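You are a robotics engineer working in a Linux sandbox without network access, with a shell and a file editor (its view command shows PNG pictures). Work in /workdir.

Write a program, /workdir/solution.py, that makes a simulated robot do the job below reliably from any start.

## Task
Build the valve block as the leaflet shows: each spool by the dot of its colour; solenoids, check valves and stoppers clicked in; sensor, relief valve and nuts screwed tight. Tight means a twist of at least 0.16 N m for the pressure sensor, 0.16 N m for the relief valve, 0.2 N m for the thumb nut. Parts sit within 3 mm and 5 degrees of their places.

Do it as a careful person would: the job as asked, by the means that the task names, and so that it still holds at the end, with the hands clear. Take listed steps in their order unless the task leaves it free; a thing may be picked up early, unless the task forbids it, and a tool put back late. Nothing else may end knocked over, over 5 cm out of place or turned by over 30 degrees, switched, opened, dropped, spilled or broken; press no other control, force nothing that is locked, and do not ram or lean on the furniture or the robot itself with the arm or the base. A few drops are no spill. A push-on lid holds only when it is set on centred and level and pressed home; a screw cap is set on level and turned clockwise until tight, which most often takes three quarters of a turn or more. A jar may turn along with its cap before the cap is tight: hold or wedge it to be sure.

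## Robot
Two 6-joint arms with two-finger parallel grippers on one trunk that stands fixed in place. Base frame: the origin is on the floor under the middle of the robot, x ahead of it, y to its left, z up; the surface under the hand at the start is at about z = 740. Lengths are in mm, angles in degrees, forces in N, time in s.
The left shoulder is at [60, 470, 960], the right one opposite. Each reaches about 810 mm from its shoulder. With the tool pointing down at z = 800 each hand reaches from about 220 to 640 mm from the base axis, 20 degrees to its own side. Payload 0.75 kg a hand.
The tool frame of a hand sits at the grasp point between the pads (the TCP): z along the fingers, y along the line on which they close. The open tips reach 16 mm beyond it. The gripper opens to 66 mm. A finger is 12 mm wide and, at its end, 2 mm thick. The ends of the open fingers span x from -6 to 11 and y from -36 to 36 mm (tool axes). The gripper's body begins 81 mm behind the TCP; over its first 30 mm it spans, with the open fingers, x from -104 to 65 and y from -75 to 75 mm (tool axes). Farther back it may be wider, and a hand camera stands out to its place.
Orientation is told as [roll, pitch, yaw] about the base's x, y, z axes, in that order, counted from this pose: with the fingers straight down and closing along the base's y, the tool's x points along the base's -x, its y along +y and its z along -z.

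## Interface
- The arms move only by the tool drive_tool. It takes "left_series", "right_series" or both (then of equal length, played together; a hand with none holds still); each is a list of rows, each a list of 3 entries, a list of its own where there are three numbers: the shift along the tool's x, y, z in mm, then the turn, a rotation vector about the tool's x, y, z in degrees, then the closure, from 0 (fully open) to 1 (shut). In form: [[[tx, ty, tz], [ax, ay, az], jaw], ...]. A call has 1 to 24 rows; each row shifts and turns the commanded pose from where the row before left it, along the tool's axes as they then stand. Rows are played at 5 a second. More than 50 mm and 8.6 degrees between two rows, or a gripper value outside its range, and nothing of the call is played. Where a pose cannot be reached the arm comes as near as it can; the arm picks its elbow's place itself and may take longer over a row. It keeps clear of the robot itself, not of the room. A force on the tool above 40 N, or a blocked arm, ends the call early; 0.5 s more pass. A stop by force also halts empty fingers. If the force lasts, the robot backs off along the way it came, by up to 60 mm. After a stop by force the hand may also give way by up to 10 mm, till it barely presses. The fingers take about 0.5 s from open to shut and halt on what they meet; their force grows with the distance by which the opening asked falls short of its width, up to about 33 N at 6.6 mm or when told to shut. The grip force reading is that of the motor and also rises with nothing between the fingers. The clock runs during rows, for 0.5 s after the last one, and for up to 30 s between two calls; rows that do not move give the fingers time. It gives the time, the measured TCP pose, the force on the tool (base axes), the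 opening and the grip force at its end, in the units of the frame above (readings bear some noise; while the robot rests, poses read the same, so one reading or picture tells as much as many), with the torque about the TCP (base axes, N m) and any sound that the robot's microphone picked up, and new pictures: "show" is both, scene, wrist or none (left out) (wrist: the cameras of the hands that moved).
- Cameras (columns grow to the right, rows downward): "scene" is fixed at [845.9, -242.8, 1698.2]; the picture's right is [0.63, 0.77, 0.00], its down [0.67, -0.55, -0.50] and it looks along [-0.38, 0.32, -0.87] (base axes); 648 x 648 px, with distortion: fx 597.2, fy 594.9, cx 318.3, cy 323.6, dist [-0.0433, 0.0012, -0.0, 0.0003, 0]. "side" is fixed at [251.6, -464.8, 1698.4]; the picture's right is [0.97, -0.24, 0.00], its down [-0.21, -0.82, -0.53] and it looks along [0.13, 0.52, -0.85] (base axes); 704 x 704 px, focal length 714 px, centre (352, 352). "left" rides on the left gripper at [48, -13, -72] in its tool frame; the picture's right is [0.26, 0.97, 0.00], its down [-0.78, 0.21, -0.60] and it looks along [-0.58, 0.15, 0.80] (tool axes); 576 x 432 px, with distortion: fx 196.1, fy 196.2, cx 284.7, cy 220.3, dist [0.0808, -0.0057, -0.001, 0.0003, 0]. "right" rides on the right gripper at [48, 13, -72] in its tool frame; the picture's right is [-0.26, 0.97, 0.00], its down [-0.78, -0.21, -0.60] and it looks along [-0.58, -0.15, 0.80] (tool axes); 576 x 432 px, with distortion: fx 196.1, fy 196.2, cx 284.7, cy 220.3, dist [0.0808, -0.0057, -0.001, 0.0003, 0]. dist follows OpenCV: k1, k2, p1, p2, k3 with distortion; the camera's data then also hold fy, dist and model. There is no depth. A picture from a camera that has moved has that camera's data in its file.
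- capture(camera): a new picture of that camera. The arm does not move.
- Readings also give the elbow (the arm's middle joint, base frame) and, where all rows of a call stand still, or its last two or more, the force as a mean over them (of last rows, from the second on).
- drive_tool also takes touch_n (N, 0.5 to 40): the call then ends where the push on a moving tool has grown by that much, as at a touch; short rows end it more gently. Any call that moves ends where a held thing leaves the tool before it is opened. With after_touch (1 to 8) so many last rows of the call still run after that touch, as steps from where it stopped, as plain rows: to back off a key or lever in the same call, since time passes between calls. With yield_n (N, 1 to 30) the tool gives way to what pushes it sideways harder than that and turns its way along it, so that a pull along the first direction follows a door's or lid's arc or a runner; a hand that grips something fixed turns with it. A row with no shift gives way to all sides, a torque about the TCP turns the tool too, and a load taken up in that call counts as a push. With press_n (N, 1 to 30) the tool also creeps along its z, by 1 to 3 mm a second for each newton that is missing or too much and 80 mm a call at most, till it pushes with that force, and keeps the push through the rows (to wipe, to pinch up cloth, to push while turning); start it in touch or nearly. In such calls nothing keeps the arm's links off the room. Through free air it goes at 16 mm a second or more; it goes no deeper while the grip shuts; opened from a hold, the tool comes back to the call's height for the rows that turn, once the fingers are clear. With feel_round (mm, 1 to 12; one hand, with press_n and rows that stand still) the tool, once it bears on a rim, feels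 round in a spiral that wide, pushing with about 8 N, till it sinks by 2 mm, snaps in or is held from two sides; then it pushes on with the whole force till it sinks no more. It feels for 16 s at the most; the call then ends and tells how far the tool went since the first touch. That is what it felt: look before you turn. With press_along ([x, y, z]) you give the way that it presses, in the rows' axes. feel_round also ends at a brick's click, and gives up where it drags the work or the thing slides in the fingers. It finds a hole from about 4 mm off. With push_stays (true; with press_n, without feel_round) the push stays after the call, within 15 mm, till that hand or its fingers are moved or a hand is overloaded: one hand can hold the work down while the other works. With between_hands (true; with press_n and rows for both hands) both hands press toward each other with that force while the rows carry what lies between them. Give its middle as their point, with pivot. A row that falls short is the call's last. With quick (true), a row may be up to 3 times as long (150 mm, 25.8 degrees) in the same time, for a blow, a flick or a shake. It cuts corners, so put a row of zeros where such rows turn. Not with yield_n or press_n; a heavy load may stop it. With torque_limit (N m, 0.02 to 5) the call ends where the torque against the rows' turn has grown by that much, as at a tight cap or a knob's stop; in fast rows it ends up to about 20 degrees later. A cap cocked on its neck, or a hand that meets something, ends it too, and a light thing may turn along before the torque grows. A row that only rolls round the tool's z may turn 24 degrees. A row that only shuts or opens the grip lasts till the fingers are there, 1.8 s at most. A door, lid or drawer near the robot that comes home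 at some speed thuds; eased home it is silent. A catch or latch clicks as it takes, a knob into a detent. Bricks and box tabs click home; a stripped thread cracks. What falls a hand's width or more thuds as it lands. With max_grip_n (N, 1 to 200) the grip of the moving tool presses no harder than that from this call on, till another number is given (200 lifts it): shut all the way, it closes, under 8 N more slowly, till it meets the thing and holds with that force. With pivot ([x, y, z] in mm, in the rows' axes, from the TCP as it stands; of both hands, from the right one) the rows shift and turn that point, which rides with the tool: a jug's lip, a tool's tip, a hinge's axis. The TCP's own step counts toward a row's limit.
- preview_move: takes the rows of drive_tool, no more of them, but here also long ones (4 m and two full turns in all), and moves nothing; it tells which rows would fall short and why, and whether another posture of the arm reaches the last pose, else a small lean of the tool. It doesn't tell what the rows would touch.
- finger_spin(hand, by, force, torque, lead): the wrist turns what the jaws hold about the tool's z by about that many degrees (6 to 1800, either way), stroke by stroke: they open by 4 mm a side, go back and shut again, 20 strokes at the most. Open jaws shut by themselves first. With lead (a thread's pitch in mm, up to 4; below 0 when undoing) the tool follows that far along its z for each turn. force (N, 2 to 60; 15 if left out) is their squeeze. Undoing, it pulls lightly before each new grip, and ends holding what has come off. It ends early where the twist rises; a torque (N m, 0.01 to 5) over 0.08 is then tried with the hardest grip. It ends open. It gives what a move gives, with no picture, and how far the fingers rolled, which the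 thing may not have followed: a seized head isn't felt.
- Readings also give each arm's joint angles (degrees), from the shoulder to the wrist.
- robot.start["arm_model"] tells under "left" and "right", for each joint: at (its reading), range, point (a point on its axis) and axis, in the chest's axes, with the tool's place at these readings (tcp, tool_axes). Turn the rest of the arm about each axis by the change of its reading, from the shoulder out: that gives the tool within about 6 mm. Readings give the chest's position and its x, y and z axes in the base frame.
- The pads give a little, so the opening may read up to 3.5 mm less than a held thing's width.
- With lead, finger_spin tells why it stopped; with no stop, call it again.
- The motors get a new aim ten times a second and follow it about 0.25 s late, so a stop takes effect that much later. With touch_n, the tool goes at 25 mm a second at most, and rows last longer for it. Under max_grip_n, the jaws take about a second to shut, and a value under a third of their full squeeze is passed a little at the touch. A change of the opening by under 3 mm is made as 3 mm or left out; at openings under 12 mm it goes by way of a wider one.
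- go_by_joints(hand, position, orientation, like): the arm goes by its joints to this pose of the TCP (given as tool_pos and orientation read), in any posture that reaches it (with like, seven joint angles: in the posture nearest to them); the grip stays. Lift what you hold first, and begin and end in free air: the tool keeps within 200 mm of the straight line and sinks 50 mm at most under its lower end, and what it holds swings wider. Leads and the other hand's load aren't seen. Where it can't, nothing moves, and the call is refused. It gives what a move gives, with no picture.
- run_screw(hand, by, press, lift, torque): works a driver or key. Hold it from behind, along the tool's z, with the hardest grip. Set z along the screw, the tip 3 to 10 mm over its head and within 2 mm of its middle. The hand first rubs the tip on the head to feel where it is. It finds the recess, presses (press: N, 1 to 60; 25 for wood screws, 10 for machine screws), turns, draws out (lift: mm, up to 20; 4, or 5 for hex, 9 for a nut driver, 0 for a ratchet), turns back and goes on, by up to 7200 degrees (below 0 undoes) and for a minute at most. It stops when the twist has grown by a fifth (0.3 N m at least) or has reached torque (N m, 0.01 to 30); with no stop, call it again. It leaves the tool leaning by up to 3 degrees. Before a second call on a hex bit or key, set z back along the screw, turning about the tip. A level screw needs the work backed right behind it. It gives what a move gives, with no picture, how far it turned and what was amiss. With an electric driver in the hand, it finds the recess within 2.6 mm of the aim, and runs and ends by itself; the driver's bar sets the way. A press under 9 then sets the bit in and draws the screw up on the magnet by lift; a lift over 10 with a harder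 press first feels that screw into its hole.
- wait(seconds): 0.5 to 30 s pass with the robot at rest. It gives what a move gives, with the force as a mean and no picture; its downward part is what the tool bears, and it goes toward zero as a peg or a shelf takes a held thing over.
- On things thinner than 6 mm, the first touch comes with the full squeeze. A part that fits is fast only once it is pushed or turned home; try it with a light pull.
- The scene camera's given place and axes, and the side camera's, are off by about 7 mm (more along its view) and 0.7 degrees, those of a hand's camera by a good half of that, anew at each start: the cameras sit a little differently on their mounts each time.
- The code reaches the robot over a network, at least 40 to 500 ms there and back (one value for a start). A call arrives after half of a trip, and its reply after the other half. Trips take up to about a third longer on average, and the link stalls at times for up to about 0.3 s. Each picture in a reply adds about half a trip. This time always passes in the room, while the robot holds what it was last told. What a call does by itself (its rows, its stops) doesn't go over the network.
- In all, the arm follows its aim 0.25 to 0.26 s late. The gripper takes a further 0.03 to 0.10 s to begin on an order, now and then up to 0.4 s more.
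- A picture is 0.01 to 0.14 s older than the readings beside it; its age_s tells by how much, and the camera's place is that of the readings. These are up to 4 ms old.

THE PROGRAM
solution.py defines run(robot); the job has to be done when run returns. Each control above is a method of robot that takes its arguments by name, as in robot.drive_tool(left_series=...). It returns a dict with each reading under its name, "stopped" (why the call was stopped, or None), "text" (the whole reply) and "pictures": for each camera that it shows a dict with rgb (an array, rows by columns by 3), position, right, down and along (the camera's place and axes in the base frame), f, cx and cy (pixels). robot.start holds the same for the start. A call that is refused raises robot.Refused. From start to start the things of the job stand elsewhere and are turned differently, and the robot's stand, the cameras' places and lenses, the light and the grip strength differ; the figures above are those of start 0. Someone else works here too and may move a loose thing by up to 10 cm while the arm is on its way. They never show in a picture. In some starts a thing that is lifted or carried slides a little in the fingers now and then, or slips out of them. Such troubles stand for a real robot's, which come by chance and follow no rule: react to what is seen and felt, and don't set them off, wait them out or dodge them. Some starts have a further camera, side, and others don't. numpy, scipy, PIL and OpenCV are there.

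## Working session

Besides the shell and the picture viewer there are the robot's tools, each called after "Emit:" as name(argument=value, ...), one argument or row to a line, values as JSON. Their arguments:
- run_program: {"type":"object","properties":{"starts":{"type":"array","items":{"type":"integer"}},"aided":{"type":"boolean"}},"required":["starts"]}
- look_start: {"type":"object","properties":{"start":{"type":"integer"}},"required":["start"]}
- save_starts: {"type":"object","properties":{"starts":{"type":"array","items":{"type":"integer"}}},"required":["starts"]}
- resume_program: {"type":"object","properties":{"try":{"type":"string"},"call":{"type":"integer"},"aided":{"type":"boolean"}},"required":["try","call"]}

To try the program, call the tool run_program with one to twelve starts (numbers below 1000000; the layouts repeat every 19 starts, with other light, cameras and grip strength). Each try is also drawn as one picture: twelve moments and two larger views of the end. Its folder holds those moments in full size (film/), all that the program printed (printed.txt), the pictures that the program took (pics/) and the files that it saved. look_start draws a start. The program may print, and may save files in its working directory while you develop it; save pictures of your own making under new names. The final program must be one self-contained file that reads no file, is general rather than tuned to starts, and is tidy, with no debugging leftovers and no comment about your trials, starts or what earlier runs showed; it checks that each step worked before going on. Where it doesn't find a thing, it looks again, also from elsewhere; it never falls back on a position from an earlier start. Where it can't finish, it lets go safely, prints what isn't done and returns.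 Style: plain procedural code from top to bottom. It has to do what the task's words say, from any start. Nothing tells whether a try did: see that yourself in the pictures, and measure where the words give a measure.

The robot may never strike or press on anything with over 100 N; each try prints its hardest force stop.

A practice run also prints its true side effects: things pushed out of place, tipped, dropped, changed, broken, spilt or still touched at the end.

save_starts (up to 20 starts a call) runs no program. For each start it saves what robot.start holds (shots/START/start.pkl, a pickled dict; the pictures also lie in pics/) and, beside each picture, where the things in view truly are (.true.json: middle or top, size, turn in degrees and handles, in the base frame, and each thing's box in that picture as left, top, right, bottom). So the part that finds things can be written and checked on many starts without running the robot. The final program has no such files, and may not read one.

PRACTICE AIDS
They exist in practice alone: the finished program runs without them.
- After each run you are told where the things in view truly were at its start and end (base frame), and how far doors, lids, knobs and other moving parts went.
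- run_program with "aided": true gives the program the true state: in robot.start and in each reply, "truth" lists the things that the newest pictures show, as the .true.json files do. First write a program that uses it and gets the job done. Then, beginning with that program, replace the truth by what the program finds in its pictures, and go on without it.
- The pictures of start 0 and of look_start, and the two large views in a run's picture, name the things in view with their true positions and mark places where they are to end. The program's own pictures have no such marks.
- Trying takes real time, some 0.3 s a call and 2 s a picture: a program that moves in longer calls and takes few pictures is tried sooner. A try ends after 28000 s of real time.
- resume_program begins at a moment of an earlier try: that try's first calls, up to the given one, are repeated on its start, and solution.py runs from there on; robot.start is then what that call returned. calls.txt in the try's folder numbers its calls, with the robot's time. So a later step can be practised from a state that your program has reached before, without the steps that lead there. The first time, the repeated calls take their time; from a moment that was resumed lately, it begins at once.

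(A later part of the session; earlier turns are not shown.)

Emit:
run_program(
  starts=[131,245,264,283],
)

```text
start 131: the program ran to its end; ended at 244 s after 61 calls; force stops 0; side effects: none; picture: runs/041_start131/film.png
truly, at the start (base frame, mm): red spool middle [351.0, 111.0, 764.0], turned -116.0 degrees; blue spool middle [554.0, 317.0, 764.0], turned 138.0 degrees; red spool middle [392.0, 96.0, 764.0], turned 19.0 degrees; blue spool middle [269.0, 163.0, 764.0], turned 166.0 degrees; oil strainer middle [347.0, -399.0, 763.0], turned 4.0 degrees; retaining strap middle [320.0, -100.0, 758.0], turned -90.0 degrees; shift solenoid middle [273.0, 68.0, 754.0], turned -86.0 degrees; shift solenoid middle [668.0, 110.0, 754.0], turned -4.0 degrees; shift solenoid middle [300.0, 328.0, 754.0], turned 7.0 degrees; shift solenoid middle [624.0, 195.0, 754.0], turned -33.0 degrees; check valve middle [454.0, -250.0, 748.0], turned -131.0 degrees; port stopper middle [614.0, -352.0, 751.0], turned 102.0 degrees; thumb nut middle [503.0, -346.0, 769.0], turned 64.0 degrees; check valve middle [567.0, -371.0, 748.0], turned 41.0 degrees; port stopper middle [303.0, -277.0, 751.0], turned 69.0 degrees; thumb nut middle [508.0, -535.0, 753.0], turned 82.0 degrees
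truly, at the end (base frame, mm): red spool middle [351.0, 111.0, 764.0], turned -116.0 degrees; blue spool middle [554.0, 317.0, 764.0], turned 138.0 degrees; red spool middle [392.0, 96.0, 764.0], turned 19.0 degrees; blue spool middle [269.0, 163.0, 764.0], turned 166.0 degrees; oil strainer middle [347.0, -399.0, 763.0], turned 4.0 degrees; retaining strap middle [320.0, -100.0, 758.0], turned -90.0 degrees; shift solenoid middle [273.0, 68.0, 754.0], turned -86.0 degrees; shift solenoid middle [668.0, 110.0, 754.0], turned -4.0 degrees; shift solenoid middle [300.0, 328.0, 754.0], turned 7.0 degrees; shift solenoid middle [624.0, 195.0, 754.0], turned -33.0 degrees; check valve middle [345.0, -464.0, 748.0], turned -90.0 degrees; port stopper middle [614.0, -352.0, 751.0], turned 102.0 degrees; thumb nut middle [503.0, -346.0, 769.0], turned 64.0 degrees; check valve middle [567.0, -371.0, 748.0], turned 41.0 degrees; port stopper middle [303.0, -277.0, 751.0], turned 69.0 degrees; thumb nut middle [508.0, -535.0, 753.0], turned 82.0 degrees
Not done: red spool, red spool, blue spool, blue spool, solenoid, solenoid, solenoid, solenoid, strap, nut, nut, strainer, sensor, relief valve, check valve, check valve, stopper, stopper

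start 245: the program ran to its end; ended at 256 s after 66 calls; force stops 0; side effects: none; picture: runs/041_start245/film.png
truly, at the start (base frame, mm): red spool middle [351.0, 111.0, 764.0], turned -116.0 degrees; blue spool middle [554.0, 317.0, 764.0], turned 138.0 degrees; red spool middle [392.0, 96.0, 764.0], turned 19.0 degrees; blue spool middle [269.0, 163.0, 764.0], turned 166.0 degrees; oil strainer middle [347.0, -399.0, 763.0], turned 4.0 degrees; retaining strap middle [320.0, -100.0, 758.0], turned -90.0 degrees; shift solenoid middle [273.0, 68.0, 754.0], turned -86.0 degrees; shift solenoid middle [668.0, 110.0, 754.0], turned -4.0 degrees; shift solenoid middle [300.0, 328.0, 754.0], turned 7.0 degrees; shift solenoid middle [624.0, 195.0, 754.0], turned -33.0 degrees; check valve middle [454.0, -250.0, 748.0], turned -131.0 degrees; port stopper middle [614.0, -352.0, 751.0], turned 102.0 degrees; thumb nut middle [503.0, -346.0, 769.0], turned 64.0 degrees; check valve middle [567.0, -371.0, 748.0], turned 41.0 degrees; port stopper middle [303.0, -277.0, 751.0], turned 69.0 degrees; thumb nut middle [508.0, -535.0, 753.0], turned 82.0 degrees
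truly, at the end (base frame, mm): red spool middle [351.0, 111.0, 764.0], turned -116.0 degrees; blue spool middle [554.0, 317.0, 764.0], turned 138.0 degrees; red spool middle [392.0, 96.0, 764.0], turned 19.0 degrees; blue spool middle [269.0, 163.0, 764.0], turned 166.0 degrees; oil strainer middle [347.0, -399.0, 763.0], turned 4.0 degrees; retaining strap middle [320.0, -100.0, 758.0], turned -90.0 degrees; shift solenoid middle [273.0, 68.0, 754.0], turned -86.0 degrees; shift solenoid middle [668.0, 110.0, 754.0], turned -4.0 degrees; shift solenoid middle [300.0, 328.0, 754.0], turned 7.0 degrees; shift solenoid middle [624.0, 195.0, 754.0], turned -33.0 degrees; check valve middle [360.0, -475.0, 748.0], turned -129.0 degrees; port stopper middle [614.0, -352.0, 751.0], turned 102.0 degrees; thumb nut middle [503.0, -346.0, 769.0], turned 64.0 degrees; check valve middle [567.0, -371.0, 748.0], turned 41.0 degrees; port stopper middle [303.0, -277.0, 751.0], turned 69.0 degrees; thumb nut middle [508.0, -535.0, 753.0], turned 82.0 degrees
Not done: red spool, red spool, blue spool, blue spool, solenoid, solenoid, solenoid, solenoid, strap, nut, nut, strainer, sensor, relief valve, check valve, check valve, stopper, stopper

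start 264: the program ran to its end; ended at 242 s after 52 calls; force stops 0; side effects: none; picture: runs/041_start264/film.png
truly, at the start (base frame, mm): red spool middle [351.0, 111.0, 764.0], turned -116.0 degrees; blue spool middle [554.0, 317.0, 764.0], turned 138.0 degrees; red spool middle [392.0, 97.0, 764.0], turned 19.0 degrees; blue spool middle [269.0, 163.0, 764.0], turned 166.0 degrees; oil strainer middle [348.0, -399.0, 763.0], turned 4.0 degrees; retaining strap middle [320.0, -100.0, 758.0], turned -90.0 degrees; shift solenoid middle [273.0, 68.0, 754.0], turned -86.0 degrees; shift solenoid middle [668.0, 111.0, 754.0], turned -4.0 degrees; shift solenoid middle [300.0, 328.0, 754.0], turned 7.0 degrees; shift solenoid middle [624.0, 195.0, 754.0], turned -32.0 degrees; check valve middle [455.0, -250.0, 748.0], turned -131.0 degrees; port stopper middle [614.0, -352.0, 751.0], turned 102.0 degrees; thumb nut middle [503.0, -346.0, 769.0], turned 64.0 degrees; check valve middle [567.0, -371.0, 748.0], turned 41.0 degrees; port stopper middle [303.0, -277.0, 751.0], turned 69.0 degrees; thumb nut middle [508.0, -535.0, 753.0], turned 82.0 degrees
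truly, at the end (base frame, mm): red spool middle [351.0, 111.0, 764.0], turned -116.0 degrees; blue spool middle [554.0, 317.0, 764.0], turned 138.0 degrees; red spool middle [392.0, 97.0, 764.0], turned 19.0 degrees; blue spool middle [269.0, 163.0, 764.0], turned 166.0 degrees; oil strainer middle [348.0, -399.0, 763.0], turned 4.0 degrees; retaining strap middle [320.0, -100.0, 758.0], turned -90.0 degrees; shift solenoid middle [273.0, 68.0, 754.0], turned -86.0 degrees; shift solenoid middle [668.0, 111.0, 754.0], turned -4.0 degrees; shift solenoid middle [300.0, 328.0, 754.0], turned 7.0 degrees; shift solenoid middle [624.0, 195.0, 754.0], turned -32.0 degrees; check valve middle [353.0, -249.0, 748.0], turned -130.0 degrees; port stopper middle [614.0, -352.0, 751.0], turned 102.0 degrees; thumb nut middle [503.0, -346.0, 769.0], turned 64.0 degrees; check valve middle [567.0, -371.0, 748.0], turned 41.0 degrees; port stopper middle [303.0, -277.0, 751.0], turned 69.0 degrees; thumb nut middle [508.0, -535.0, 753.0], turned 82.0 degrees
Not done: red spool, red spool, blue spool, blue spool, solenoid, solenoid, solenoid, solenoid, strap, nut, nut, strainer, sensor, relief valve, check valve, check valve, stopper, stopper

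start 283: the program ran to its end; ended at 229 s after 49 calls; force stops 0; side effects: none; picture: runs/041_start283/film.png
truly, at the start (base frame, mm): red spool middle [351.0, 111.0, 764.0], turned -116.0 degrees; blue spool middle [554.0, 317.0, 764.0], turned 138.0 degrees; red spool middle [392.0, 96.0, 764.0], turned 19.0 degrees; blue spool middle [269.0, 163.0, 764.0], turned 166.0 degrees; oil strainer middle [347.0, -399.0, 763.0], turned 4.0 degrees; retaining strap middle [320.0, -100.0, 758.0], turned -90.0 degrees; shift solenoid middle [273.0, 68.0, 754.0], turned -86.0 degrees; shift solenoid middle [668.0, 110.0, 754.0], turned -4.0 degrees; shift solenoid middle [300.0, 328.0, 754.0], turned 7.0 degrees; shift solenoid middle [624.0, 195.0, 754.0], turned -33.0 degrees; check valve middle [454.0, -250.0, 748.0], turned -131.0 degrees; port stopper middle [614.0, -352.0, 751.0], turned 102.0 degrees; thumb nut middle [503.0, -346.0, 769.0], turned 64.0 degrees; check valve middle [567.0, -371.0, 748.0], turned 41.0 degrees; port stopper middle [303.0, -277.0, 751.0], turned 69.0 degrees; thumb nut middle [508.0, -535.0, 753.0], turned 82.0 degrees
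truly, at the end (base frame, mm): red spool middle [351.0, 111.0, 764.0], turned -116.0 degrees; blue spool middle [554.0, 317.0, 764.0], turned 138.0 degrees; red spool middle [392.0, 96.0, 764.0], turned 19.0 degrees; blue spool middle [269.0, 163.0, 764.0], turned 166.0 degrees; oil strainer middle [347.0, -399.0, 763.0], turned 4.0 degrees; retaining strap middle [320.0, -100.0, 758.0], turned -90.0 degrees; shift solenoid middle [273.0, 68.0, 754.0], turned -86.0 degrees; shift solenoid middle [668.0, 110.0, 754.0], turned -4.0 degrees; shift solenoid middle [300.0, 328.0, 754.0], turned 7.0 degrees; shift solenoid middle [624.0, 195.0, 754.0], turned -33.0 degrees; check valve middle [355.0, -243.0, 748.0], turned -150.0 degrees; port stopper middle [614.0, -352.0, 751.0], turned 102.0 degrees; thumb nut middle [503.0, -346.0, 769.0], turned 64.0 degrees; check valve middle [567.0, -371.0, 748.0], turned 41.0 degrees; port stopper middle [303.0, -277.0, 751.0], turned 69.0 degrees; thumb nut middle [508.0, -535.0, 753.0], turned 82.0 degrees
Not done: red spool, red spool, blue spool, blue spool, solenoid, solenoid, solenoid, solenoid, strap, nut, nut, strainer, sensor, relief valve, check valve, check valve, stopper, stopper
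```

```bash
cd /workdir; for s in 131 245 264 283; do echo == $s; grep -v "^ " runs/041_start$s/log.txt | cut -c1-220 | tail -22; done
```

```text
== 131
[48|216]  set_aside <check valve 456,-249,747 t81 y-1 sh0.50>
[48|216]   look_before <right check valve 456,-249,747 b-0E cost 0/30 -> table 347,-464,748>
[49|220]    . r 0 8.0,-146.3,2.6 m -1.6,-1.8,-2.5 F -1,0,-1 T0.03 w66.0     
[50|222]    . r 4 2.2,-146.0,6.4 m 0.9,0.1,0.0 F 3,2,-1 T0.05 w66.0    PIC 
[50|222]    review [2] <check valve 456,-249,747 t81 y-1 sh0.50>
[50|222]     measure <check valve 456,-249,747 t82 y-5 sh0.51 sn0.74> 2 nt
[50|222]    = look_before True 
[50|222]   take_up <right check valve 456,-249,747 b-0E cost 0/30 -> table 347,-464,748>
[51|224]    . r 6 7.1,-147.0,-20.7 m 1.3,-0.8,0.6 F -1,-2,1 T0.02 w41.0     
[52|226]    . r 5 8.4,-147.0,-37.5 m -0.1,-0.7,0.5 F -2,-1,1 T-0.02 w41.0     
[53|228]    . r 3 9.2,-146.8,-38.0 m 0.8,-0.6,0.0 F -1,-2,1 T0.00 w28.8     
[54|230]    . r 6 2.5,-146.2,5.2 m 0.6,0.5,-1.1 F 2,2,-2 T-0.05 w28.8     
[54|230]   put_down right <check valve 347,-464,748 t90 y0> 0.0,-1.0,0.0
[55|232]    . r 8 -98.3,-360.5,6.9 m 0.7,1.0,-1.1 F 2,0,-1 T-0.02 w28.8     
[56|233]    . r 4 -98.4,-360.5,-31.1 m 0.6,1.0,-1.1 F 1,-1,1 T0.00 w28.8     
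[57|234]    . r 3 -98.8,-361.6,-37.6 m 0.1,-0.1,2.3 F -6,-2,16 T-0.08 w28.8     
[58|235]    . r 1 -98.5,-361.4,-37.4 m 0.3,0.1,0.3 F -1,0,4 T0.02 w28.8     
[59|237]    . r 2 -97.7,-361.2,-37.4 m 1.1,0.4,0.2 F 0,0,1 T0.00 w37.9     
[60|239]    . r 6 -96.7,-361.3,7.7 m 1.1,-0.4,0.1 F -0,0,-1 T-0.04 w37.9     
[61|244] . r 12 -146.5,-461.5,222.9 m -1.0,-0.7,-0.3 F -0,0,-1 T0.01 w37.9     
[61|244] END rss 294 {'survey': 32, 'review': 1, 'look_before': 3, 'set_aside': 8, 'inspect': 1, 'take_up': 0, 'put_down': 0, 'fetch_early': 16}
cpu 49
== 245
[52|229]   look_before <right check valve 456,-249,748 b-0E cost 0/32 -> table 361,-476,748>
[53|234]    . r 0 1.5,-145.5,6.7 m -0.7,-0.9,-0.0 F -1,-1,-0 T0.02 w65.8     
[54|236]    . r 4 1.1,-145.2,6.4 m 1.5,-0.4,-0.3 F 2,2,-1 T-0.03 w65.8    PIC 
[54|236]    review [2] <check valve 456,-249,748 t80 y-3 sh0.53>
[54|236]     measure <check valve 456,-249,748 t80 y-2 sh0.49 sn0.79> 2 nt
[54|236]    = look_before True 
[54|236]   take_up <right check valve 456,-249,748 b-0E cost 0/32 -> table 361,-476,748>
[55|238]    . r 6 5.2,-144.7,-20.5 m 0.4,0.2,-0.3 F -2,-1,1 T0.00 w47.8     
[56|240]    . r 5 8.2,-146.1,-34.2 m 0.5,-1.2,2.8 F -6,-4,9 T0.16 w48.1     
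[57|241]    . r 1 8.1,-146.4,-34.2 m -0.2,-0.3,-0.0 F -0,-1,3 T0.06 w47.8     
[58|242]    . r 3 8.5,-147.1,-34.2 m 0.2,-1.0,0.0 F 0,-0,-1 T0.03 w29.0     
[59|244]    . r 6 1.0,-146.6,9.7 m 0.1,0.2,-0.5 F 3,1,-1 T0.02 w28.7     
[59|244]   put_down right <check valve 361,-476,748 t90 y0> 0.0,-1.0,0.0
[60|246]    . r 7 -84.4,-372.0,7.7 m 0.6,-0.0,-0.5 F 1,0,-2 T0.01 w28.7     
[61|248]    . r 4 -84.3,-371.9,-30.0 m 0.7,0.1,-0.2 F 0,-1,-0 T-0.01 w28.7     
[62|249]    . r 4 -83.3,-372.0,-34.5 m 1.6,0.0,5.3 F -5,-0,19 T-0.04 w28.7     
[63|250]    . r 1 -83.0,-372.0,-34.2 m 0.3,-0.0,0.3 F -1,1,5 T0.00 w28.7     
[64|252]    . r 2 -83.7,-372.1,-34.1 m -0.4,-0.1,0.4 F -0,-0,0 T0.00 w37.7     
[65|253]    . r 6 -84.3,-372.0,9.7 m -0.5,0.1,-1.2 F -1,-0,-1 T0.01 w37.7     
[66|256] . r 12 -148.2,-461.3,222.3 m -1.8,-0.2,-1.1 F 0,0,-2 T0.04 w37.7     
[66|256] END rss 293 {'survey': 32, 'review': 1, 'look_before': 3, 'set_aside': 10, 'inspect': 1, 'take_up': 0, 'put_down': 0, 'fetch_early': 20}
cpu 53
== 264
[41|209]    . r 13 32.0,-85.7,44.3 m -0.7,-0.6,-0.6 F -4,-4,0 T0.02 w65.9    PIC 
[42|212]    . r 11 2.5,-145.5,6.9 m 0.4,0.3,0.2 F -1,0,0 T-0.03 w65.9     
[42|212]    review [3] <check valve 456,-249,748 t81 y-2 sh0.56>
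[42|212]     measure <check valve 456,-249,747 t81 y-1 sh0.48 sn0.74> 2 nt
[42|212]    = look_before True 
[42|212] nudge {'cost': np.float64(12.818885259767995), 'hand': 'right', 'shift': array([-106.  ,   -0.47,    0.  ]), 'path': array([[ 489.35, -243.46,  762.61],
[43|216]   . r 2 43.1,-145.7,10.4 m -0.1,-1.2,-0.4 F -3,-2,1 T-0.04 w0.0     
[44|218]   . r 6 44.1,-145.2,-19.4 m 0.8,-0.7,0.8 F 0,1,2 T0.00 w0.0     
[45|220]   . r 5 42.5,-146.6,-35.4 m -0.7,-2.1,-1.3 F -0,-0,1 T0.01 w0.0     
[46|225]   . r 24 -44.4,-145.5,-33.9 m 28.4,-0.5,0.2 F 2,1,-1 T0.03 w0.0     
[47|228]   . r 7 -71.9,-144.4,-34.7 m 0.9,0.6,-0.6 F 2,1,-1 T0.02 w0.0     
[48|228]   . r 1 -72.0,-143.9,-34.3 m -0.1,0.5,0.4 F 0,-0,0 T0.02 w0.0     
[49|230]   . r 6 -73.4,-143.9,9.2 m -1.0,0.0,-1.5 F -0,-0,-2 T-0.03 w0.0     
[49|230] nudged [ 351.15 -248.64  747.1 ]
[49|230]  inspect <check valve 351,-249,747 t81 y-1 sh0.48>
[50|233]   . r 5 -86.2,-141.7,29.4 m 0.4,0.3,0.7 F 2,2,-2 T-0.04 w65.9    PIC 
[51|236]   . r 11 -64.5,-101.6,4.7 m -0.5,-0.2,-0.2 F -2,-3,1 T0.04 w65.9    PIC 
[51|236]   review [2] <check valve 351,-249,747 t81 y-1 sh0.48>
[51|236]    measure <check valve 355,-248,747 t80 y1 sh0.63 sn0.81> 2 nt
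[52|242] . r 12 -145.5,-462.3,223.9 m 0.6,-1.3,0.7 F 2,-0,1 T-0.02 w65.9     
[52|242] END rss 296 {'survey': 31, 'review': 1, 'look_before': 2, 'set_aside': 6, 'inspect': 1, 'fetch_early': 14}
cpu 46
== 283
[38|197]    . r 15 -14.5,-75.9,37.7 m 0.1,-0.1,0.2 F -3,-3,1 T-0.01 w65.9    PIC 
[39|200]    . r 12 -0.5,-143.6,8.1 m 0.8,2.3,1.0 F 0,0,1 T0.03 w65.9     
[39|200]    review [3] <check valve 455,-249,748 t79 y-4 sh0.52>
[39|200]     measure <check valve 456,-249,747 t77 y-1 sh0.54 sn0.76> 2 nt
[39|200]    = look_before True 
[39|200] nudge {'cost': np.float64(13.218517372927934), 'hand': 'right', 'shift': array([-106.  ,   -0.56,    0.  ]), 'path': array([[ 489.5 , -244.78,  763.27],
[40|204]   . r 2 42.9,-146.4,12.1 m -0.6,-0.6,0.5 F -4,-1,-0 T-0.02 w0.0     
[41|206]   . r 6 44.4,-145.9,-18.9 m 0.9,-0.2,0.5 F 0,-1,2 T-0.02 w0.0     
[42|208]   . r 5 42.7,-146.6,-33.8 m -0.7,-0.8,-0.4 F -0,0,1 T-0.02 w0.0     
[43|214]   . r 24 -46.8,-146.3,-33.5 m 25.7,0.1,-0.1 F 2,1,-1 T0.06 w0.0     
[44|216]   . r 6 -70.7,-145.9,-32.6 m 1.9,0.5,0.8 F 2,1,-0 T0.01 w0.0     
[45|217]   . r 1 -70.8,-145.9,-32.8 m -0.2,-0.0,-0.2 F -0,-0,1 T0.00 w0.0     
[46|219]   . r 6 -71.6,-146.7,11.6 m -0.8,-0.7,-0.6 F -0,0,-2 T0.02 w0.0     
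[46|219] nudged [ 351.37 -249.28  748.35]
[46|219]  inspect <check valve 351,-249,748 t79 y-4 sh0.54>
[47|221]   . r 4 -84.6,-145.1,29.9 m -0.1,-0.1,-0.1 F 3,1,-2 T0.03 w65.7    PIC 
[48|224]   . r 9 -68.3,-104.1,11.1 m -0.3,0.4,0.6 F -2,-3,0 T0.01 w65.7    PIC 
[48|224]   review [2] <check valve 351,-249,748 t79 y-4 sh0.54>
[48|224]    measure <check valve 357,-242,747 t81 y-19 sh0.67 sn0.78> 2 nt
[49|229] . r 11 -144.6,-462.0,222.5 m 1.5,-1.0,-0.8 F 2,-1,0 T-0.03 w65.7     
[49|229] END rss 288 {'survey': 30, 'review': 1, 'look_before': 1, 'set_aside': 4, 'inspect': 1, 'fetch_early': 11}
cpu 42
```

```bash
cd /workdir; for s in 131 245; do echo == $s; cat runs/041_start$s/log.txt | cut -c1-200 | tail -52 | head -32; done
```

```text
== 131
[35|178]    . l 9 -147.5,659.4,224.5 m -1.9,0.2,1.3 F 2,1,1 T0.02 w66.0     
[36|182]    . r 15 4.4,-190.9,15.9 m -0.3,0.4,0.5 F 1,-0,1 T0.05 w66.0    PIC 
[37|185]    . r 11 10.0,-145.9,5.9 m -0.6,-1.2,0.2 F -3,-2,0 T0.01 w66.0    PIC 
[38|188]    . r 11 -11.0,-63.2,27.6 m -2.7,0.5,0.9 F -2,-3,0 T0.05 w66.0    PIC 
[39|191]    . r 10 12.2,-146.2,7.7 m 1.6,-1.4,2.0 F 1,1,2 T0.01 w66.0     
[39|191]    review [3] <check valve 455,-247,746 t81 y-1 sh0.52>
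[39|191]     measure <check valve 456,-249,747 t81 y-0 sh0.53 sn0.71> 2 nt
[39|191]    = look_before True 
[39|191] nudge {'cost': np.float64(12.778642948089505), 'hand': 'right', 'shift': array([-118.  ,   -0.49,    0.  ]), 'path': array([[ 490.92, -247.31,  763.27],
       [ 362.92, -247.83,  763.27]]), 'axes': array([[-1.  ,  0.  ,  0.09],
       [ 0.  ,  1.  ,  0.  ],
       [-0.09,  0.  , -1.  ]])} [ 455.42 -247.44  746.02]
[40|196]   . r 16 47.1,-148.2,12.2 m 1.7,-0.2,0.7 F -3,0,1 T-0.02 w0.0     
[41|198]   . r 6 50.3,-149.6,-16.1 m 5.0,-1.6,3.4 F 3,-1,3 T-0.14 w0.0     
[42|200]   . r 7 46.3,-148.7,-11.0 m 0.9,-0.6,8.5 F -6,-6,19 T0.51 w0.0     
[43|201]   . r 1 46.3,-148.8,-10.9 m 0.1,-0.1,0.1 F -1,-1,0 T0.06 w0.0     
[44|203]   . r 6 45.6,-149.3,32.8 m -0.8,-0.2,-1.3 F 0,0,-2 T0.03 w0.0     
[44|203] nudged [ 455.42 -247.44  746.02]
[44|203]  inspect <check valve 455,-247,746 t81 y-1 sh0.53>
[45|205]   . r 7 33.4,-186.5,15.1 m 0.4,-0.9,0.1 F -0,0,1 T-0.01 w66.0    PIC 
[46|209]   . r 15 24.0,-87.4,47.7 m -1.0,0.6,0.4 F -4,-2,0 T0.04 w66.0    PIC 
[46|209]   review [2] <check valve 455,-247,746 t81 y-1 sh0.53>
[46|209]    measure <check valve 455,-249,748 t90 y-8 sh0.50 sn0.73> 2 nt
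[46|209]  set_aside <check valve 455,-249,748 t90 y-8 sh0.50>
[46|209]   look_before <right check valve 455,-249,748 b-0E[7 0] cost 0/29 -> table 347,-464,748>
[47|213]    . r 0 23.7,-87.6,47.8 m -1.2,0.4,0.5 F -1,-2,-0 T0.01 w66.0     
[48|216]    . r 12 8.8,-145.4,3.6 m -0.7,-0.9,-1.5 F 1,1,2 T-0.01 w66.0    PIC 
[48|216]    review [2] <check valve 455,-249,748 t90 y-8 sh0.50>
[48|216]     measure <check valve 456,-249,747 t81 y-1 sh0.50 sn0.75> 2 nt
[48|216]    = look_before False 
[48|216]  set_aside <check valve 456,-249,747 t81 y-1 sh0.50>
[48|216]   look_before <right check valve 456,-249,747 b-0E cost 0/30 -> table 347,-464,748>
== 245
[41|197] nudge {'cost': np.float64(13.21970426756103), 'hand': 'right', 'shift': array([-106.  ,   -0.32,    0.  ]), 'path': array([[ 490.4 , -246.97,  763.27],
       [ 374.41, -247.33,  763.27]]), 'axes': array([[-1.  ,  0.  ,  0.09],
       [ 0.  ,  1.  ,  0.  ],
       [-0.09,  0.  , -1.  ]])} [ 455.96 -249.07  748.27]
[42|203]   . r 17 42.6,-148.9,13.8 m -1.5,-1.0,2.1 F -0,-1,-1 T0.00 w0.0     
[43|205]   . r 6 48.2,-150.2,-10.3 m 4.1,-2.2,9.0 F -6,-6,17 T0.52 w0.0     
[44|206]   . r 1 47.9,-150.5,-10.3 m -0.2,-0.3,0.0 F -3,-1,4 T0.13 w0.0     
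[45|208]   . r 6 47.0,-150.8,34.6 m -0.7,-0.2,-0.1 F -1,-1,-2 T-0.04 w0.0     
[45|208] nudged [ 455.96 -249.07  748.27]
[45|208]  inspect <check valve 456,-249,748 t90 y-1 sh0.55>
[46|209]   . r 5 42.6,-166.4,21.9 m -0.1,-1.2,-0.1 F -5,-2,1 T0.01 w65.8    PIC 
[47|212]   . r 7 33.3,-208.8,1.2 m 0.1,-2.0,-0.4 F 3,1,-2 T0.01 w65.8    PIC 
[47|212]   review [2] <check valve 456,-249,748 t90 y-1 sh0.55>
[47|212]    measure <check valve 456,-249,748 t80 y-4 sh0.62 sn0.76> 2 nt
[47|212]  set_aside <check valve 456,-249,748 t80 y-4 sh0.62>
[47|212]   look_before <right check valve 456,-249,748 b0E cost 0/34 -> table 361,-476,748>
[48|216]    . r 0 33.2,-209.0,1.6 m 0.1,-2.2,0.0 F -1,0,1 T-0.01 w65.8     
[49|219]    . r 11 10.1,-150.3,8.6 m 0.4,1.4,1.0 F 0,-1,-1 T0.05 w65.8    PIC 
[49|219]    review [2] <check valve 456,-249,748 t80 y-4 sh0.62>
[49|219]     measure <check valve 456,-250,750 t82 y-3 sh0.49 sn0.79> 2 nt
[49|219]    = look_before False 
[49|219]  set_aside <check valve 456,-250,750 t82 y-3 sh0.49>
[49|219]   look_before <right check valve 456,-250,750 b-0E cost 0/29 -> table 361,-476,748>
[50|223]    . r 0 10.9,-149.7,9.6 m 1.1,2.0,2.1 F 0,0,-0 T0.01 w65.8     
[51|228]    . r 24 4.9,-142.9,19.6 m 2.7,1.7,12.8 F 0,-0,1 T-0.06 w65.8     
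[52|229]    . r 3 2.2,-145.5,7.2 m -0.0,-0.8,0.5 F 1,1,0 T-0.07 w65.8    PIC 
[52|229]    review [2] <check valve 456,-250,750 t82 y-3 sh0.49>
[52|229]     measure <check valve 456,-249,748 t80 y-3 sh0.53 sn0.79> 2 nt
[52|229]    = look_before False 
[52|229]  set_aside <check valve 456,-249,748 t80 y-3 sh0.53>
[52|229]   look_before <right check valve 456,-249,748 b-0E cost 0/32 -> table 361,-476,748>
[53|234]    . r 0 1.5,-145.5,6.7 m -0.7,-0.9,-0.0 F -1,-1,-0 T0.02 w65.8     
```

```bash
cd /workdir; grep -h -A3 "nudge {" runs/041_start264/log.txt runs/041_start283/log.txt | cut -c1-200; grep -n "STUD\|BODY\|CAMERA\|FINGER" src/00_head.py src/10_geometry.py src/15_world.py | head -40; grep -n "def body_points" -A22 src/*.py; grep -n "def arm_clearance" -A22 src/*.py; grep -n "def obstacles" -A32 src/*.py; cat dev/trace.py | head -50
```

```text
[42|212] nudge {'cost': np.float64(12.818885259767995), 'hand': 'right', 'shift': array([-106.  ,   -0.47,    0.  ]), 'path': array([[ 489.35, -243.46,  762.61],
       [ 373.35, -243.97,  762.61]]), 'axes': array([[-0.  , -1.  , -0.  ],
       [-1.  ,  0.  , -0.09],
       [ 0.09,  0.  , -1.  ]])} [ 456.26 -248.74  747.1 ]
--
[39|200] nudge {'cost': np.float64(13.218517372927934), 'hand': 'right', 'shift': array([-106.  ,   -0.56,    0.  ]), 'path': array([[ 489.5 , -244.78,  763.27],
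       [ 373.5 , -245.39,  763.27]]), 'axes': array([[-0.26, -0.97,  0.02],
       [-0.96,  0.26,  0.08],
       [-0.09,  0.  , -1.  ]])} [ 455.5  -249.21  748.35]
src/00_head.py:31:FINGERTIP = np.array([3.75, 0.0, 16.0])
src/00_head.py:38:FINGER = np.array([[-75, -30, 28, 28], [-50, -28, 28, 26], [-25, -17.5, 20.5, 20], [0, -7, 13, 9], [16, -1, 8.5, 2]], float)
src/00_head.py:40:BODY = (((-24, -75, -111), (24, 75, -81)), ((36, -4, -111), (65, 30, -81)), ((-104, -20, -142), (-30, 20, -95)),
src/00_head.py:49:STUD_Y = (96.0, -96.0)
src/00_head.py:62:STUD_SHOULDER, STUD_HEIGHT = 39.5, 62.0
src/00_head.py:97:STRAP_HOLES = [(y, 8.8) for y in BORE_Y] + [(y, 4.7) for y in STUD_Y]
src/15_world.py:25:    for y in STUD_Y:
src/15_world.py:26:        for height, radius in ((STUD_SHOULDER, 6.5), (STUD_HEIGHT, 3.7)):
src/15_world.py:117:        low, high, thick = (np.interp(z, FINGER[:, 0], FINGER[:, k]) for k in (1, 2, 3))
src/15_world.py:127:        for low, high in BODY:
src/15_world.py:124:def body_points(hand):
src/15_world.py-125-    if "body" not in ARM[hand]:
src/15_world.py-126-        points = []
src/15_world.py-127-        for low, high in BODY:
src/15_world.py-128-            axes = [np.linspace(a, b, int((b - a) / 19) + 2) for a, b in zip(low, high)]
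src/15_world.py-129-            grid = np.stack(np.meshgrid(*axes), -1).reshape(-1, 3)
src/15_world.py-130-            points.append(grid[((grid == low) | (grid == high)).any(1)])
src/15_world.py-131-        ARM[hand]["body"] = np.concatenate(points) * [1, -SIDE[hand], 1]
src/15_world.py-132-    return ARM[hand]["body"]
src/15_world.py-133-
src/15_world.py-134-
src/15_world.py-135-def arm_clearance(hand, maps, q, extra):
src/15_world.py-136-    """Clearance of the gripper's body, the forearm and further points in the tool frame, at many postures."""
src/15_world.py-137-    tool, rooms = np.concatenate([body_points(hand), extra.reshape(-1, 3)]).astype(np.float32), []
src/15_world.py-138-    for some in np.array_split(q, len(q) // 200 + 1):
src/15_world.py-139-        elbow, wrist, p, axes = (a.astype(np.float32) for a in arm_points(hand, some))
src/15_world.py-140-        forearm = wrist[:, None] + (elbow - wrist)[:, None] * np.linspace(0, 1, 9, dtype=np.float32)[:, None]
src/15_world.py-141-        forearm = (forearm[:, :, None] + (ring(4) * 30 - UP * 35).astype(np.float32)).reshape(len(some), 36, 3)
src/15_world.py-142-        rooms.append(clearance(maps, np.concatenate([p[:, None] + tool @ back(axes), forearm], 1)))
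src/15_world.py-143-    return np.concatenate(rooms)
src/15_world.py-144-
src/15_world.py-145-
src/15_world.py:135:def arm_clearance(hand, maps, q, extra):
src/15_world.py-136-    """Clearance of the gripper's body, the forearm and further points in the tool frame, at many postures."""
src/15_world.py-137-    tool, rooms = np.concatenate([body_points(hand), extra.reshape(-1, 3)]).astype(np.float32), []
src/15_world.py-138-    for some in np.array_split(q, len(q) // 200 + 1):
src/15_world.py-139-        elbow, wrist, p, axes = (a.astype(np.float32) for a in arm_points(hand, some))
src/15_world.py-140-        forearm = wrist[:, None] + (elbow - wrist)[:, None] * np.linspace(0, 1, 9, dtype=np.float32)[:, None]
src/15_world.py-141-        forearm = (forearm[:, :, None] + (ring(4) * 30 - UP * 35).astype(np.float32)).reshape(len(some), 36, 3)
src/15_world.py-142-        rooms.append(clearance(maps, np.concatenate([p[:, None] + tool @ back(axes), forearm], 1)))
src/15_world.py-143-    return np.concatenate(rooms)
src/15_world.py-144-
src/15_world.py-145-
src/15_world.py:74:def obstacles(*without, further=()):
src/15_world.py-75-    """The grown height maps of the fixtures, of all parts but some, and of some further ones."""
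src/15_world.py-76-    heights = STATE["heights"].copy()
src/15_world.py-77-    for part in but(STATE["loose"] + STATE["fitted"], *without) + list(further):
src/15_world.py-78-        cells, xy = patch(part["p"], half_length(part["kind"]) + 12)
src/15_world.py-79-        above = np.concatenate([xy, np.full(xy.shape[:2] + (1,), 1000.0)], -1)
src/15_world.py-80-        heights[cells] = np.maximum(heights[cells], 1000 - cast(part, above, -UP + 0 * above)[0])
src/15_world.py-81-    return grown(heights)
src/15_world.py-82-
src/15_world.py-83-
src/15_world.py-84-def height_at(heights, points):
src/15_world.py-85-    """The values of a map at the cells under some points."""
src/15_world.py-86-    row, column = (((points[..., k] - CORNER[k]) / CELL + 0.5).astype(np.int32) for k in (0, 1))
src/15_world.py-87-    return heights.reshape((-1,) + heights.shape[2:]).take(row * CELLS[1] + column, 0, mode="clip")
src/15_world.py-88-
src/15_world.py-89-
src/15_world.py-90-def in_sight(heights, points, eye):
src/15_world.py-91-    """Tells for each point whether the line to an eye passes over everything in a height map."""
src/15_world.py-92-    way = unit(eye - points)
src/15_world.py-93-    line = points[..., None, :] + way[..., None, :] * np.geomspace(8, 400, 24)[:, None]
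src/15_world.py-94-    return ((line[..., 2] > height_at(heights, line)) | (line[..., 2] > eye[..., 2:])).all(-1)
src/15_world.py-95-
src/15_world.py-96-
src/15_world.py-97-def grown(heights):
src/15_world.py-98-    """The height map grown by each of the margins."""
src/15_world.py-99-    maps = []
src/15_world.py-100-    for margin in MARGINS:
src/15_world.py-101-        cells = int(round(margin / CELL + 0.1))
src/15_world.py-102-        disc = cv2.getStructuringElement(cv2.MORPH_ELLIPSE, (2 * cells + 1,) * 2)
src/15_world.py-103-        maps.append(cv2.dilate(heights.astype(np.float32), disc) + np.float32(0.5 * margin))
src/15_world.py-104-    return np.stack(maps, -1)
src/15_world.py-105-
src/15_world.py-106-
# dev only: logs the handling steps
import os, resource
NAMES = {'shift solenoid': 'solenoid', 'oil strainer': 'strainer', 'port stopper': 'stopper', 'thumb nut': 'nut', 'pressure sensor': 'sensor', 'retaining strap': 'strap'}
def tru(r):
    B = STATE['fixture'].get('block')
    if B is None or not r.get('truth'): return
    B0 = np.array([round((B[0] - 45) / 50) * 50 + 45, round(B[1] / 50) * 50, 797.])
    STATE['truth'] = [(NAMES.get(t['name'], t['name']), on_fixture('block', np.array(t['centre']) - B0), t['tilt'], t['yaw']) for t in r['truth']]
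    return True
def vs_truth(kind, p):
    c = [t for t in STATE.get('truth', []) if t[0] == kind and np.linalg.norm(t[1] - p) < 40]
    if not c: return 'nt'
    t = min(c, key=lambda t: np.linalg.norm(t[1] - p)); return 'e %s t%d y%d' % (f1(t[1] - p), t[2], t[3])
def f1(a): return ','.join('%.1f' % x for x in a)
def f0(a): return ','.join('%.0f' % x for x in a)
DEPTH = [0]
def short(a):
    if isinstance(a, dict):
        if 'hand' in a and 'grasp' in a:
            g = grasp(a['part']['kind'], a['grasp']); return '<%s %s %s b%.0f%s%s cost %.0f/%.0f -> %s %s>' % (a['hand'], g['kind'], f0(a['part']['p']), np.degrees(np.arctan2(g['axis'][0], -g['axis'][2])), 'E' if g['axis'][1] else '' if g['usual'] else '*', a['slip'] if a['slip'].any() else '', 0, a['cost'], 'push' if 'shift' in a else 'seat' if a['to seat'] else 'table', f0(a['shift'] if 'shift' in a else a['end']['p']))
        if 'kind' in a: return '<%s %s t%.0f y%.0f%s%s>' % (a['kind'], f0(a['p']), angle_between(a['axis'], UP), np.degrees(np.arctan2(a['axis'][1], a['axis'][0])), ' sh%.2f' % a['share'] if 'share' in a else '', ' sn%.2f' % a['seen'] if 'seen' in a else '')
        if 'cost' in a: return 'NO MOVE'
        return ''
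    if isinstance(a, np.ndarray): return f1(a) if a.size < 7 else ''
    if isinstance(a, (float, np.floating)): return '%.1f' % a
    if isinstance(a, (list, tuple)): return '[%s]' % ' '.join(map(short, a)) if len(a) < 3 and a and short(a[0]) else '[%d]' % len(a)
    return str(a)
def slim(parts): return [{n: p[n] for n in ('kind', 'p', 'axis', 'share', 'sure', 'done') if n in p} for p in parts]
def traced(name):
    f = globals()[name]
    def g(*a, **k):
        log(' ' * DEPTH[0] + name, *[s for s in map(short, a) if s]); DEPTH[0] += 1; STATE['robot'].note = dict(STATE['robot'].note, **{name: 1}); t = time.process_time()
        try: r = f(*a, **k)
        except Trouble as e:
            if not getattr(e, 'logged', 0): log(' ' * DEPTH[0] + 'TROUBLE', e); e.logged = 1
            raise
        finally: DEPTH[0] -= 1; CPU[name] = CPU.get(name, 0) + time.process_time() - t
        if short(r) and r is not None: log(' ' * DEPTH[0] + ' =', name, short(r), vs_truth(r['kind'], r['p']) if isinstance(r, dict) and 'kind' in r else '')
        if name in ('survey', 'search'):
            for p in STATE['loose']: log('   loose', short(p))
        if name == 'survey': pickle.dump((ARM, {k: v for k, v in STATE.items() if k != 'robot' and not isinstance(k, tuple) and k not in ('colour table', 'looks')}), open('cal.pkl', 'wb')); log('rss', resource.getrusage(0).ru_maxrss // 1024, STATE['dots'], STATE['fixture'], STATE['leaflet'])
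        return r
    globals()[name] = g
CPU = {}
_call = call
def call(control, **k):
    hand = k.get('hand') or ('left' if 'left_series' in k else 'right' if 'right_series' in k else None)
    if hand and k.get('show', 'none') != 'none': STATE['robot'].note = dict(STATE['robot'].note, held=ARM[hand]['held'] and {n: v for n, v in ARM[hand]['held'].items() if n != 'origin'}, loose=slim(STATE['loose']), fitted=slim(STATE['fitted']))
    r = _call(control, **k); fresh = tru(r)
    if hand:
```

```bash
cd /workdir; sed -n 25,70p src/00_head.py; sed -n 1,45p src/15_world.py; sed -n 106,124p src/15_world.py; ls -d runs/*/cal.pkl | tail -45 | tr '\n' ' '
```

```text
FRICTION = np.array([0.32, 0.15, 0.41, 0.18, 0.15, 0.29])
SAG_FRICTION = np.array([0, 0.48, 0, 0, 0, 0])
COMPLIANCE = np.array([0.29, 0.27, 0.29, 0.57, 0.57, 2.5])  # degrees per N m
STAND_FRONT, STAND_TOP, SHOULDER_RADIUS = 180.0, 850.0, 122.0
FARTHEST = 790.0  # from a shoulder to a part that may still be got at
GRIP_POINT = np.array([3.0, 0.0, 9.0])
FINGERTIP = np.array([3.75, 0.0, 16.0])
FULL_OPENING = 66.0
MOUNT_PLACE = {"left": np.array([48.4, -12.9, -71.8]), "right": np.array([48.4, 12.9, -72.2])}
MOUNT_AXES = {hand: np.array([[0.2562 * s, -0.7759, -0.5766], [0.9666, 0.2053 * s, 0.1532 * s], [0.0, -0.5965, 0.8026]])
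              for hand, s in SIDE.items()}
RAIL_IN_PICTURE = 0.86  # below this share of its height, a hand's picture shows the gripper's rail
# A finger's cross sections along the tool's z: z, least x, greatest x, thickness.
FINGER = np.array([[-75, -30, 28, 28], [-50, -28, 28, 26], [-25, -17.5, 20.5, 20], [0, -7, 13, 9], [16, -1, 8.5, 2]], float)
# Boxes of the gripper's body in the tool frame; the second is the camera of the right hand.
BODY = (((-24, -75, -111), (24, 75, -81)), ((36, -4, -111), (65, 30, -81)), ((-104, -20, -142), (-30, 20, -95)),
        ((-36, -36, -235), (36, 36, -111)))

# ---------------------------------------------------------------- the fixtures

TABLE_Z = 740.0
BENCH_LOW, BENCH_HIGH = np.array([-228.0, -700.0]), np.array([480.0, 700.0])  # the most that the bench reaches from the block
BORE_X, DOT_X, PORT_X = 22.0, 2.0, -28.0
BORE_Y = (66.0, 22.0, -22.0, -66.0)
STUD_Y = (96.0, -96.0)
# Round marks on the top face of each fixture: x, y and radius, from the middle of that face.
FIXTURES = {
    "block": {"top": 57.0, "half": (48.0, 110.0), "marks": np.array(
        [(DOT_X, y, 4.9) for y in BORE_Y] + [(BORE_X, y, 11.95) for y in BORE_Y]
        + [(PORT_X, y, r) for y, r in ((90, 9.6), (54, 6.1), (18, 8.75), (-18, 8.75), (-54, 6.1), (-90, 7.45))])},
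    "long tray": {"top": 17.0, "likely": (45, -280, 0), "half": (58.0, 120.0), "marks": np.array(
        [(-32, y, r) for y, r in ((100, 9.5), (50, 6.1), (0, 6.4), (-50, 8.4), (-100, 8.3))] + [(30, 90, 9.4)], float)},
    "short tray": {"top": 17.0, "likely": (45, 275, 0), "half": (58.0, 110.0), "marks": np.array(
        [(-30, y, 8.35) for y in (87, 29, -29, -87)] + [(30, y, 11.6) for y in (87, 29, -29, -87)], float)},
}
PLATE_HALF, PLATE_TOP = (60.5, 140.5), 12.0
CLAMP = ((122, -30, (8.0, 11.0), "black"), (113, -38, (21.0, 4.0), "steel"))  # at each end of the block: y, top, half sizes
STUD_SHOULDER, STUD_HEIGHT = 39.5, 62.0
LEAFLET_HALF, LEAFLET_LEAN, LEAFLET_HEIGHT, LEAFLET_DEPTH = 211.0, 152.0, 264.0, 190.0

# ---------------------------------------------------------------- the parts

# Colours after white balance: middle and spread of log(R/G) and of log(B/G), range of the log brightness.
MAT_RGB = np.array([88.0, 112.0, 104.0])
MIRRORED_MAT = 72.0  # the brightness of the mat in a glossy black face
COLOURS = {
# ---------------------------------------------------------------- what is in the way

CELL = 2.0
CORNER = np.array([60.0, -1000.0])
CELLS = (460, 1000)
MARGINS = (0.0, 1.5, 3.0, 5.0, 8.0, 12.0, 18.0)


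def on_fixture(name, points):
    """Base-frame places of points given from the middle of a fixture's top face."""
    pose = STATE["fixture"][name]
    return pose[:3] + np.asarray(points, float) @ about(2, pose[3]).T


def ring(count):
    a = np.arange(count) * 2 * np.pi / count
    return np.stack([np.cos(a), np.sin(a), 0 * a], 1)


def fixed_boxes():
    """The fixtures as boxes on the table: pose of the top face's middle, half sizes, colour."""
    block = STATE["fixture"]["block"]
    boxes = [(np.array([block[0], block[1], TABLE_Z + PLATE_TOP, block[3]]), PLATE_HALF, "black")]
    boxes += [(pose, FIXTURES[name]["half"], "steel" if name == "block" else "tray") for name, pose in STATE["fixture"].items()]
    for y in STUD_Y:
        for height, radius in ((STUD_SHOULDER, 6.5), (STUD_HEIGHT, 3.7)):
            boxes.append((np.append(on_fixture("block", [BORE_X, y, height]), block[3]), (radius, radius), "steel"))
    for side in (1, -1):
        for y, height, half, colour in CLAMP:
            boxes.append((np.append(on_fixture("block", [0, side * y, height]), block[3]), half, colour))
    if "rest" in STATE:
        rest = STATE["rest"]
        boxes.append((rest + [0, 0, -9, 0], (21.0, 66.0), "tray"))
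        for y in (43, -43):
            boxes.append((rest + np.append(about(2, rest[3]) @ [0, y, 0], 0), (21.0, 5.0), "tray"))
    return boxes


def within_reach(places):
    return np.min([np.linalg.norm(places[..., :2] - shoulder[:2], axis=-1) for shoulder in STATE["shoulder"].values()], 0) < FARTHEST


def patch(centre, reach):
    """The cells of the height map round a place, as slices, with their middles."""
    low = np.clip(((centre[:2] - reach - CORNER) / CELL).astype(int), 0, CELLS)

def clearance(maps, points):
    """The margin that each set of points keeps from everything in the maps; negative in a collision."""
    clear = (points[..., 2, None] > height_at(maps, points)).all(-2).sum(-1)
    return np.array((-1.0,) + MARGINS)[clear]


def finger_points(opening):
    """Points on both fingers in the tool frame."""
    points = []
    for z in (16, 12, 8, 4, 0, -6, -12, -18, -25, -33, -42, -52, -63, -75):
        low, high, thick = (np.interp(z, FINGER[:, 0], FINGER[:, k]) for k in (1, 2, 3))
        middle = (low + high) / 2
        outer = [(middle + (x - middle) * 0.8, thick) for x in (low, middle, high)]
        points += [(x, opening / 2 + y, z) for x, y in [(low, 0), (high, 0)] + outer]
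    return np.array([np.array(points) * [1, side, 1] for side in (1, -1)])


def body_points(hand):
runs/029_start79/cal.pkl runs/029_start80/cal.pkl runs/029_start81/cal.pkl runs/029_start82/cal.pkl runs/029_start83/cal.pkl runs/029_start86/cal.pkl runs/029_start93/cal.pkl runs/031_start111/cal.pkl runs/032_start111/cal.pkl runs/032_start84/cal.pkl runs/032_start85/cal.pkl runs/032_start87/cal.pkl runs/033_start207/cal.pkl runs/033_start88/cal.pkl runs/033_start89/cal.pkl runs/033_start90/cal.pkl runs/033_start91/cal.pkl runs/033_start92/cal.pkl runs/033_start94/cal.pkl runs/033_start95/cal.pkl runs/033_start96/cal.pkl runs/033_start97/cal.pkl runs/033_start98/cal.pkl runs/033_start99/cal.pkl runs/034_start194/cal.pkl runs/034_start195/cal.pkl runs/034_start197/cal.pkl runs/034_start199/cal.pkl runs/034_start200/cal.pkl runs/034_start203/cal.pkl runs/034_start204/cal.pkl runs/034_start205/cal.pkl runs/034_start206/cal.pkl runs/034_start222/cal.pkl runs/034_start224/cal.pkl runs/034_start226/cal.pkl runs/040_start131/cal.pkl runs/040_start135/cal.pkl runs/040_start243/cal.pkl runs/040_start245/cal.pkl runs/040_start264/cal.pkl runs/041_start131/cal.pkl runs/041_start245/cal.pkl runs/041_start264/cal.pkl runs/041_start283/cal.pkl 
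```

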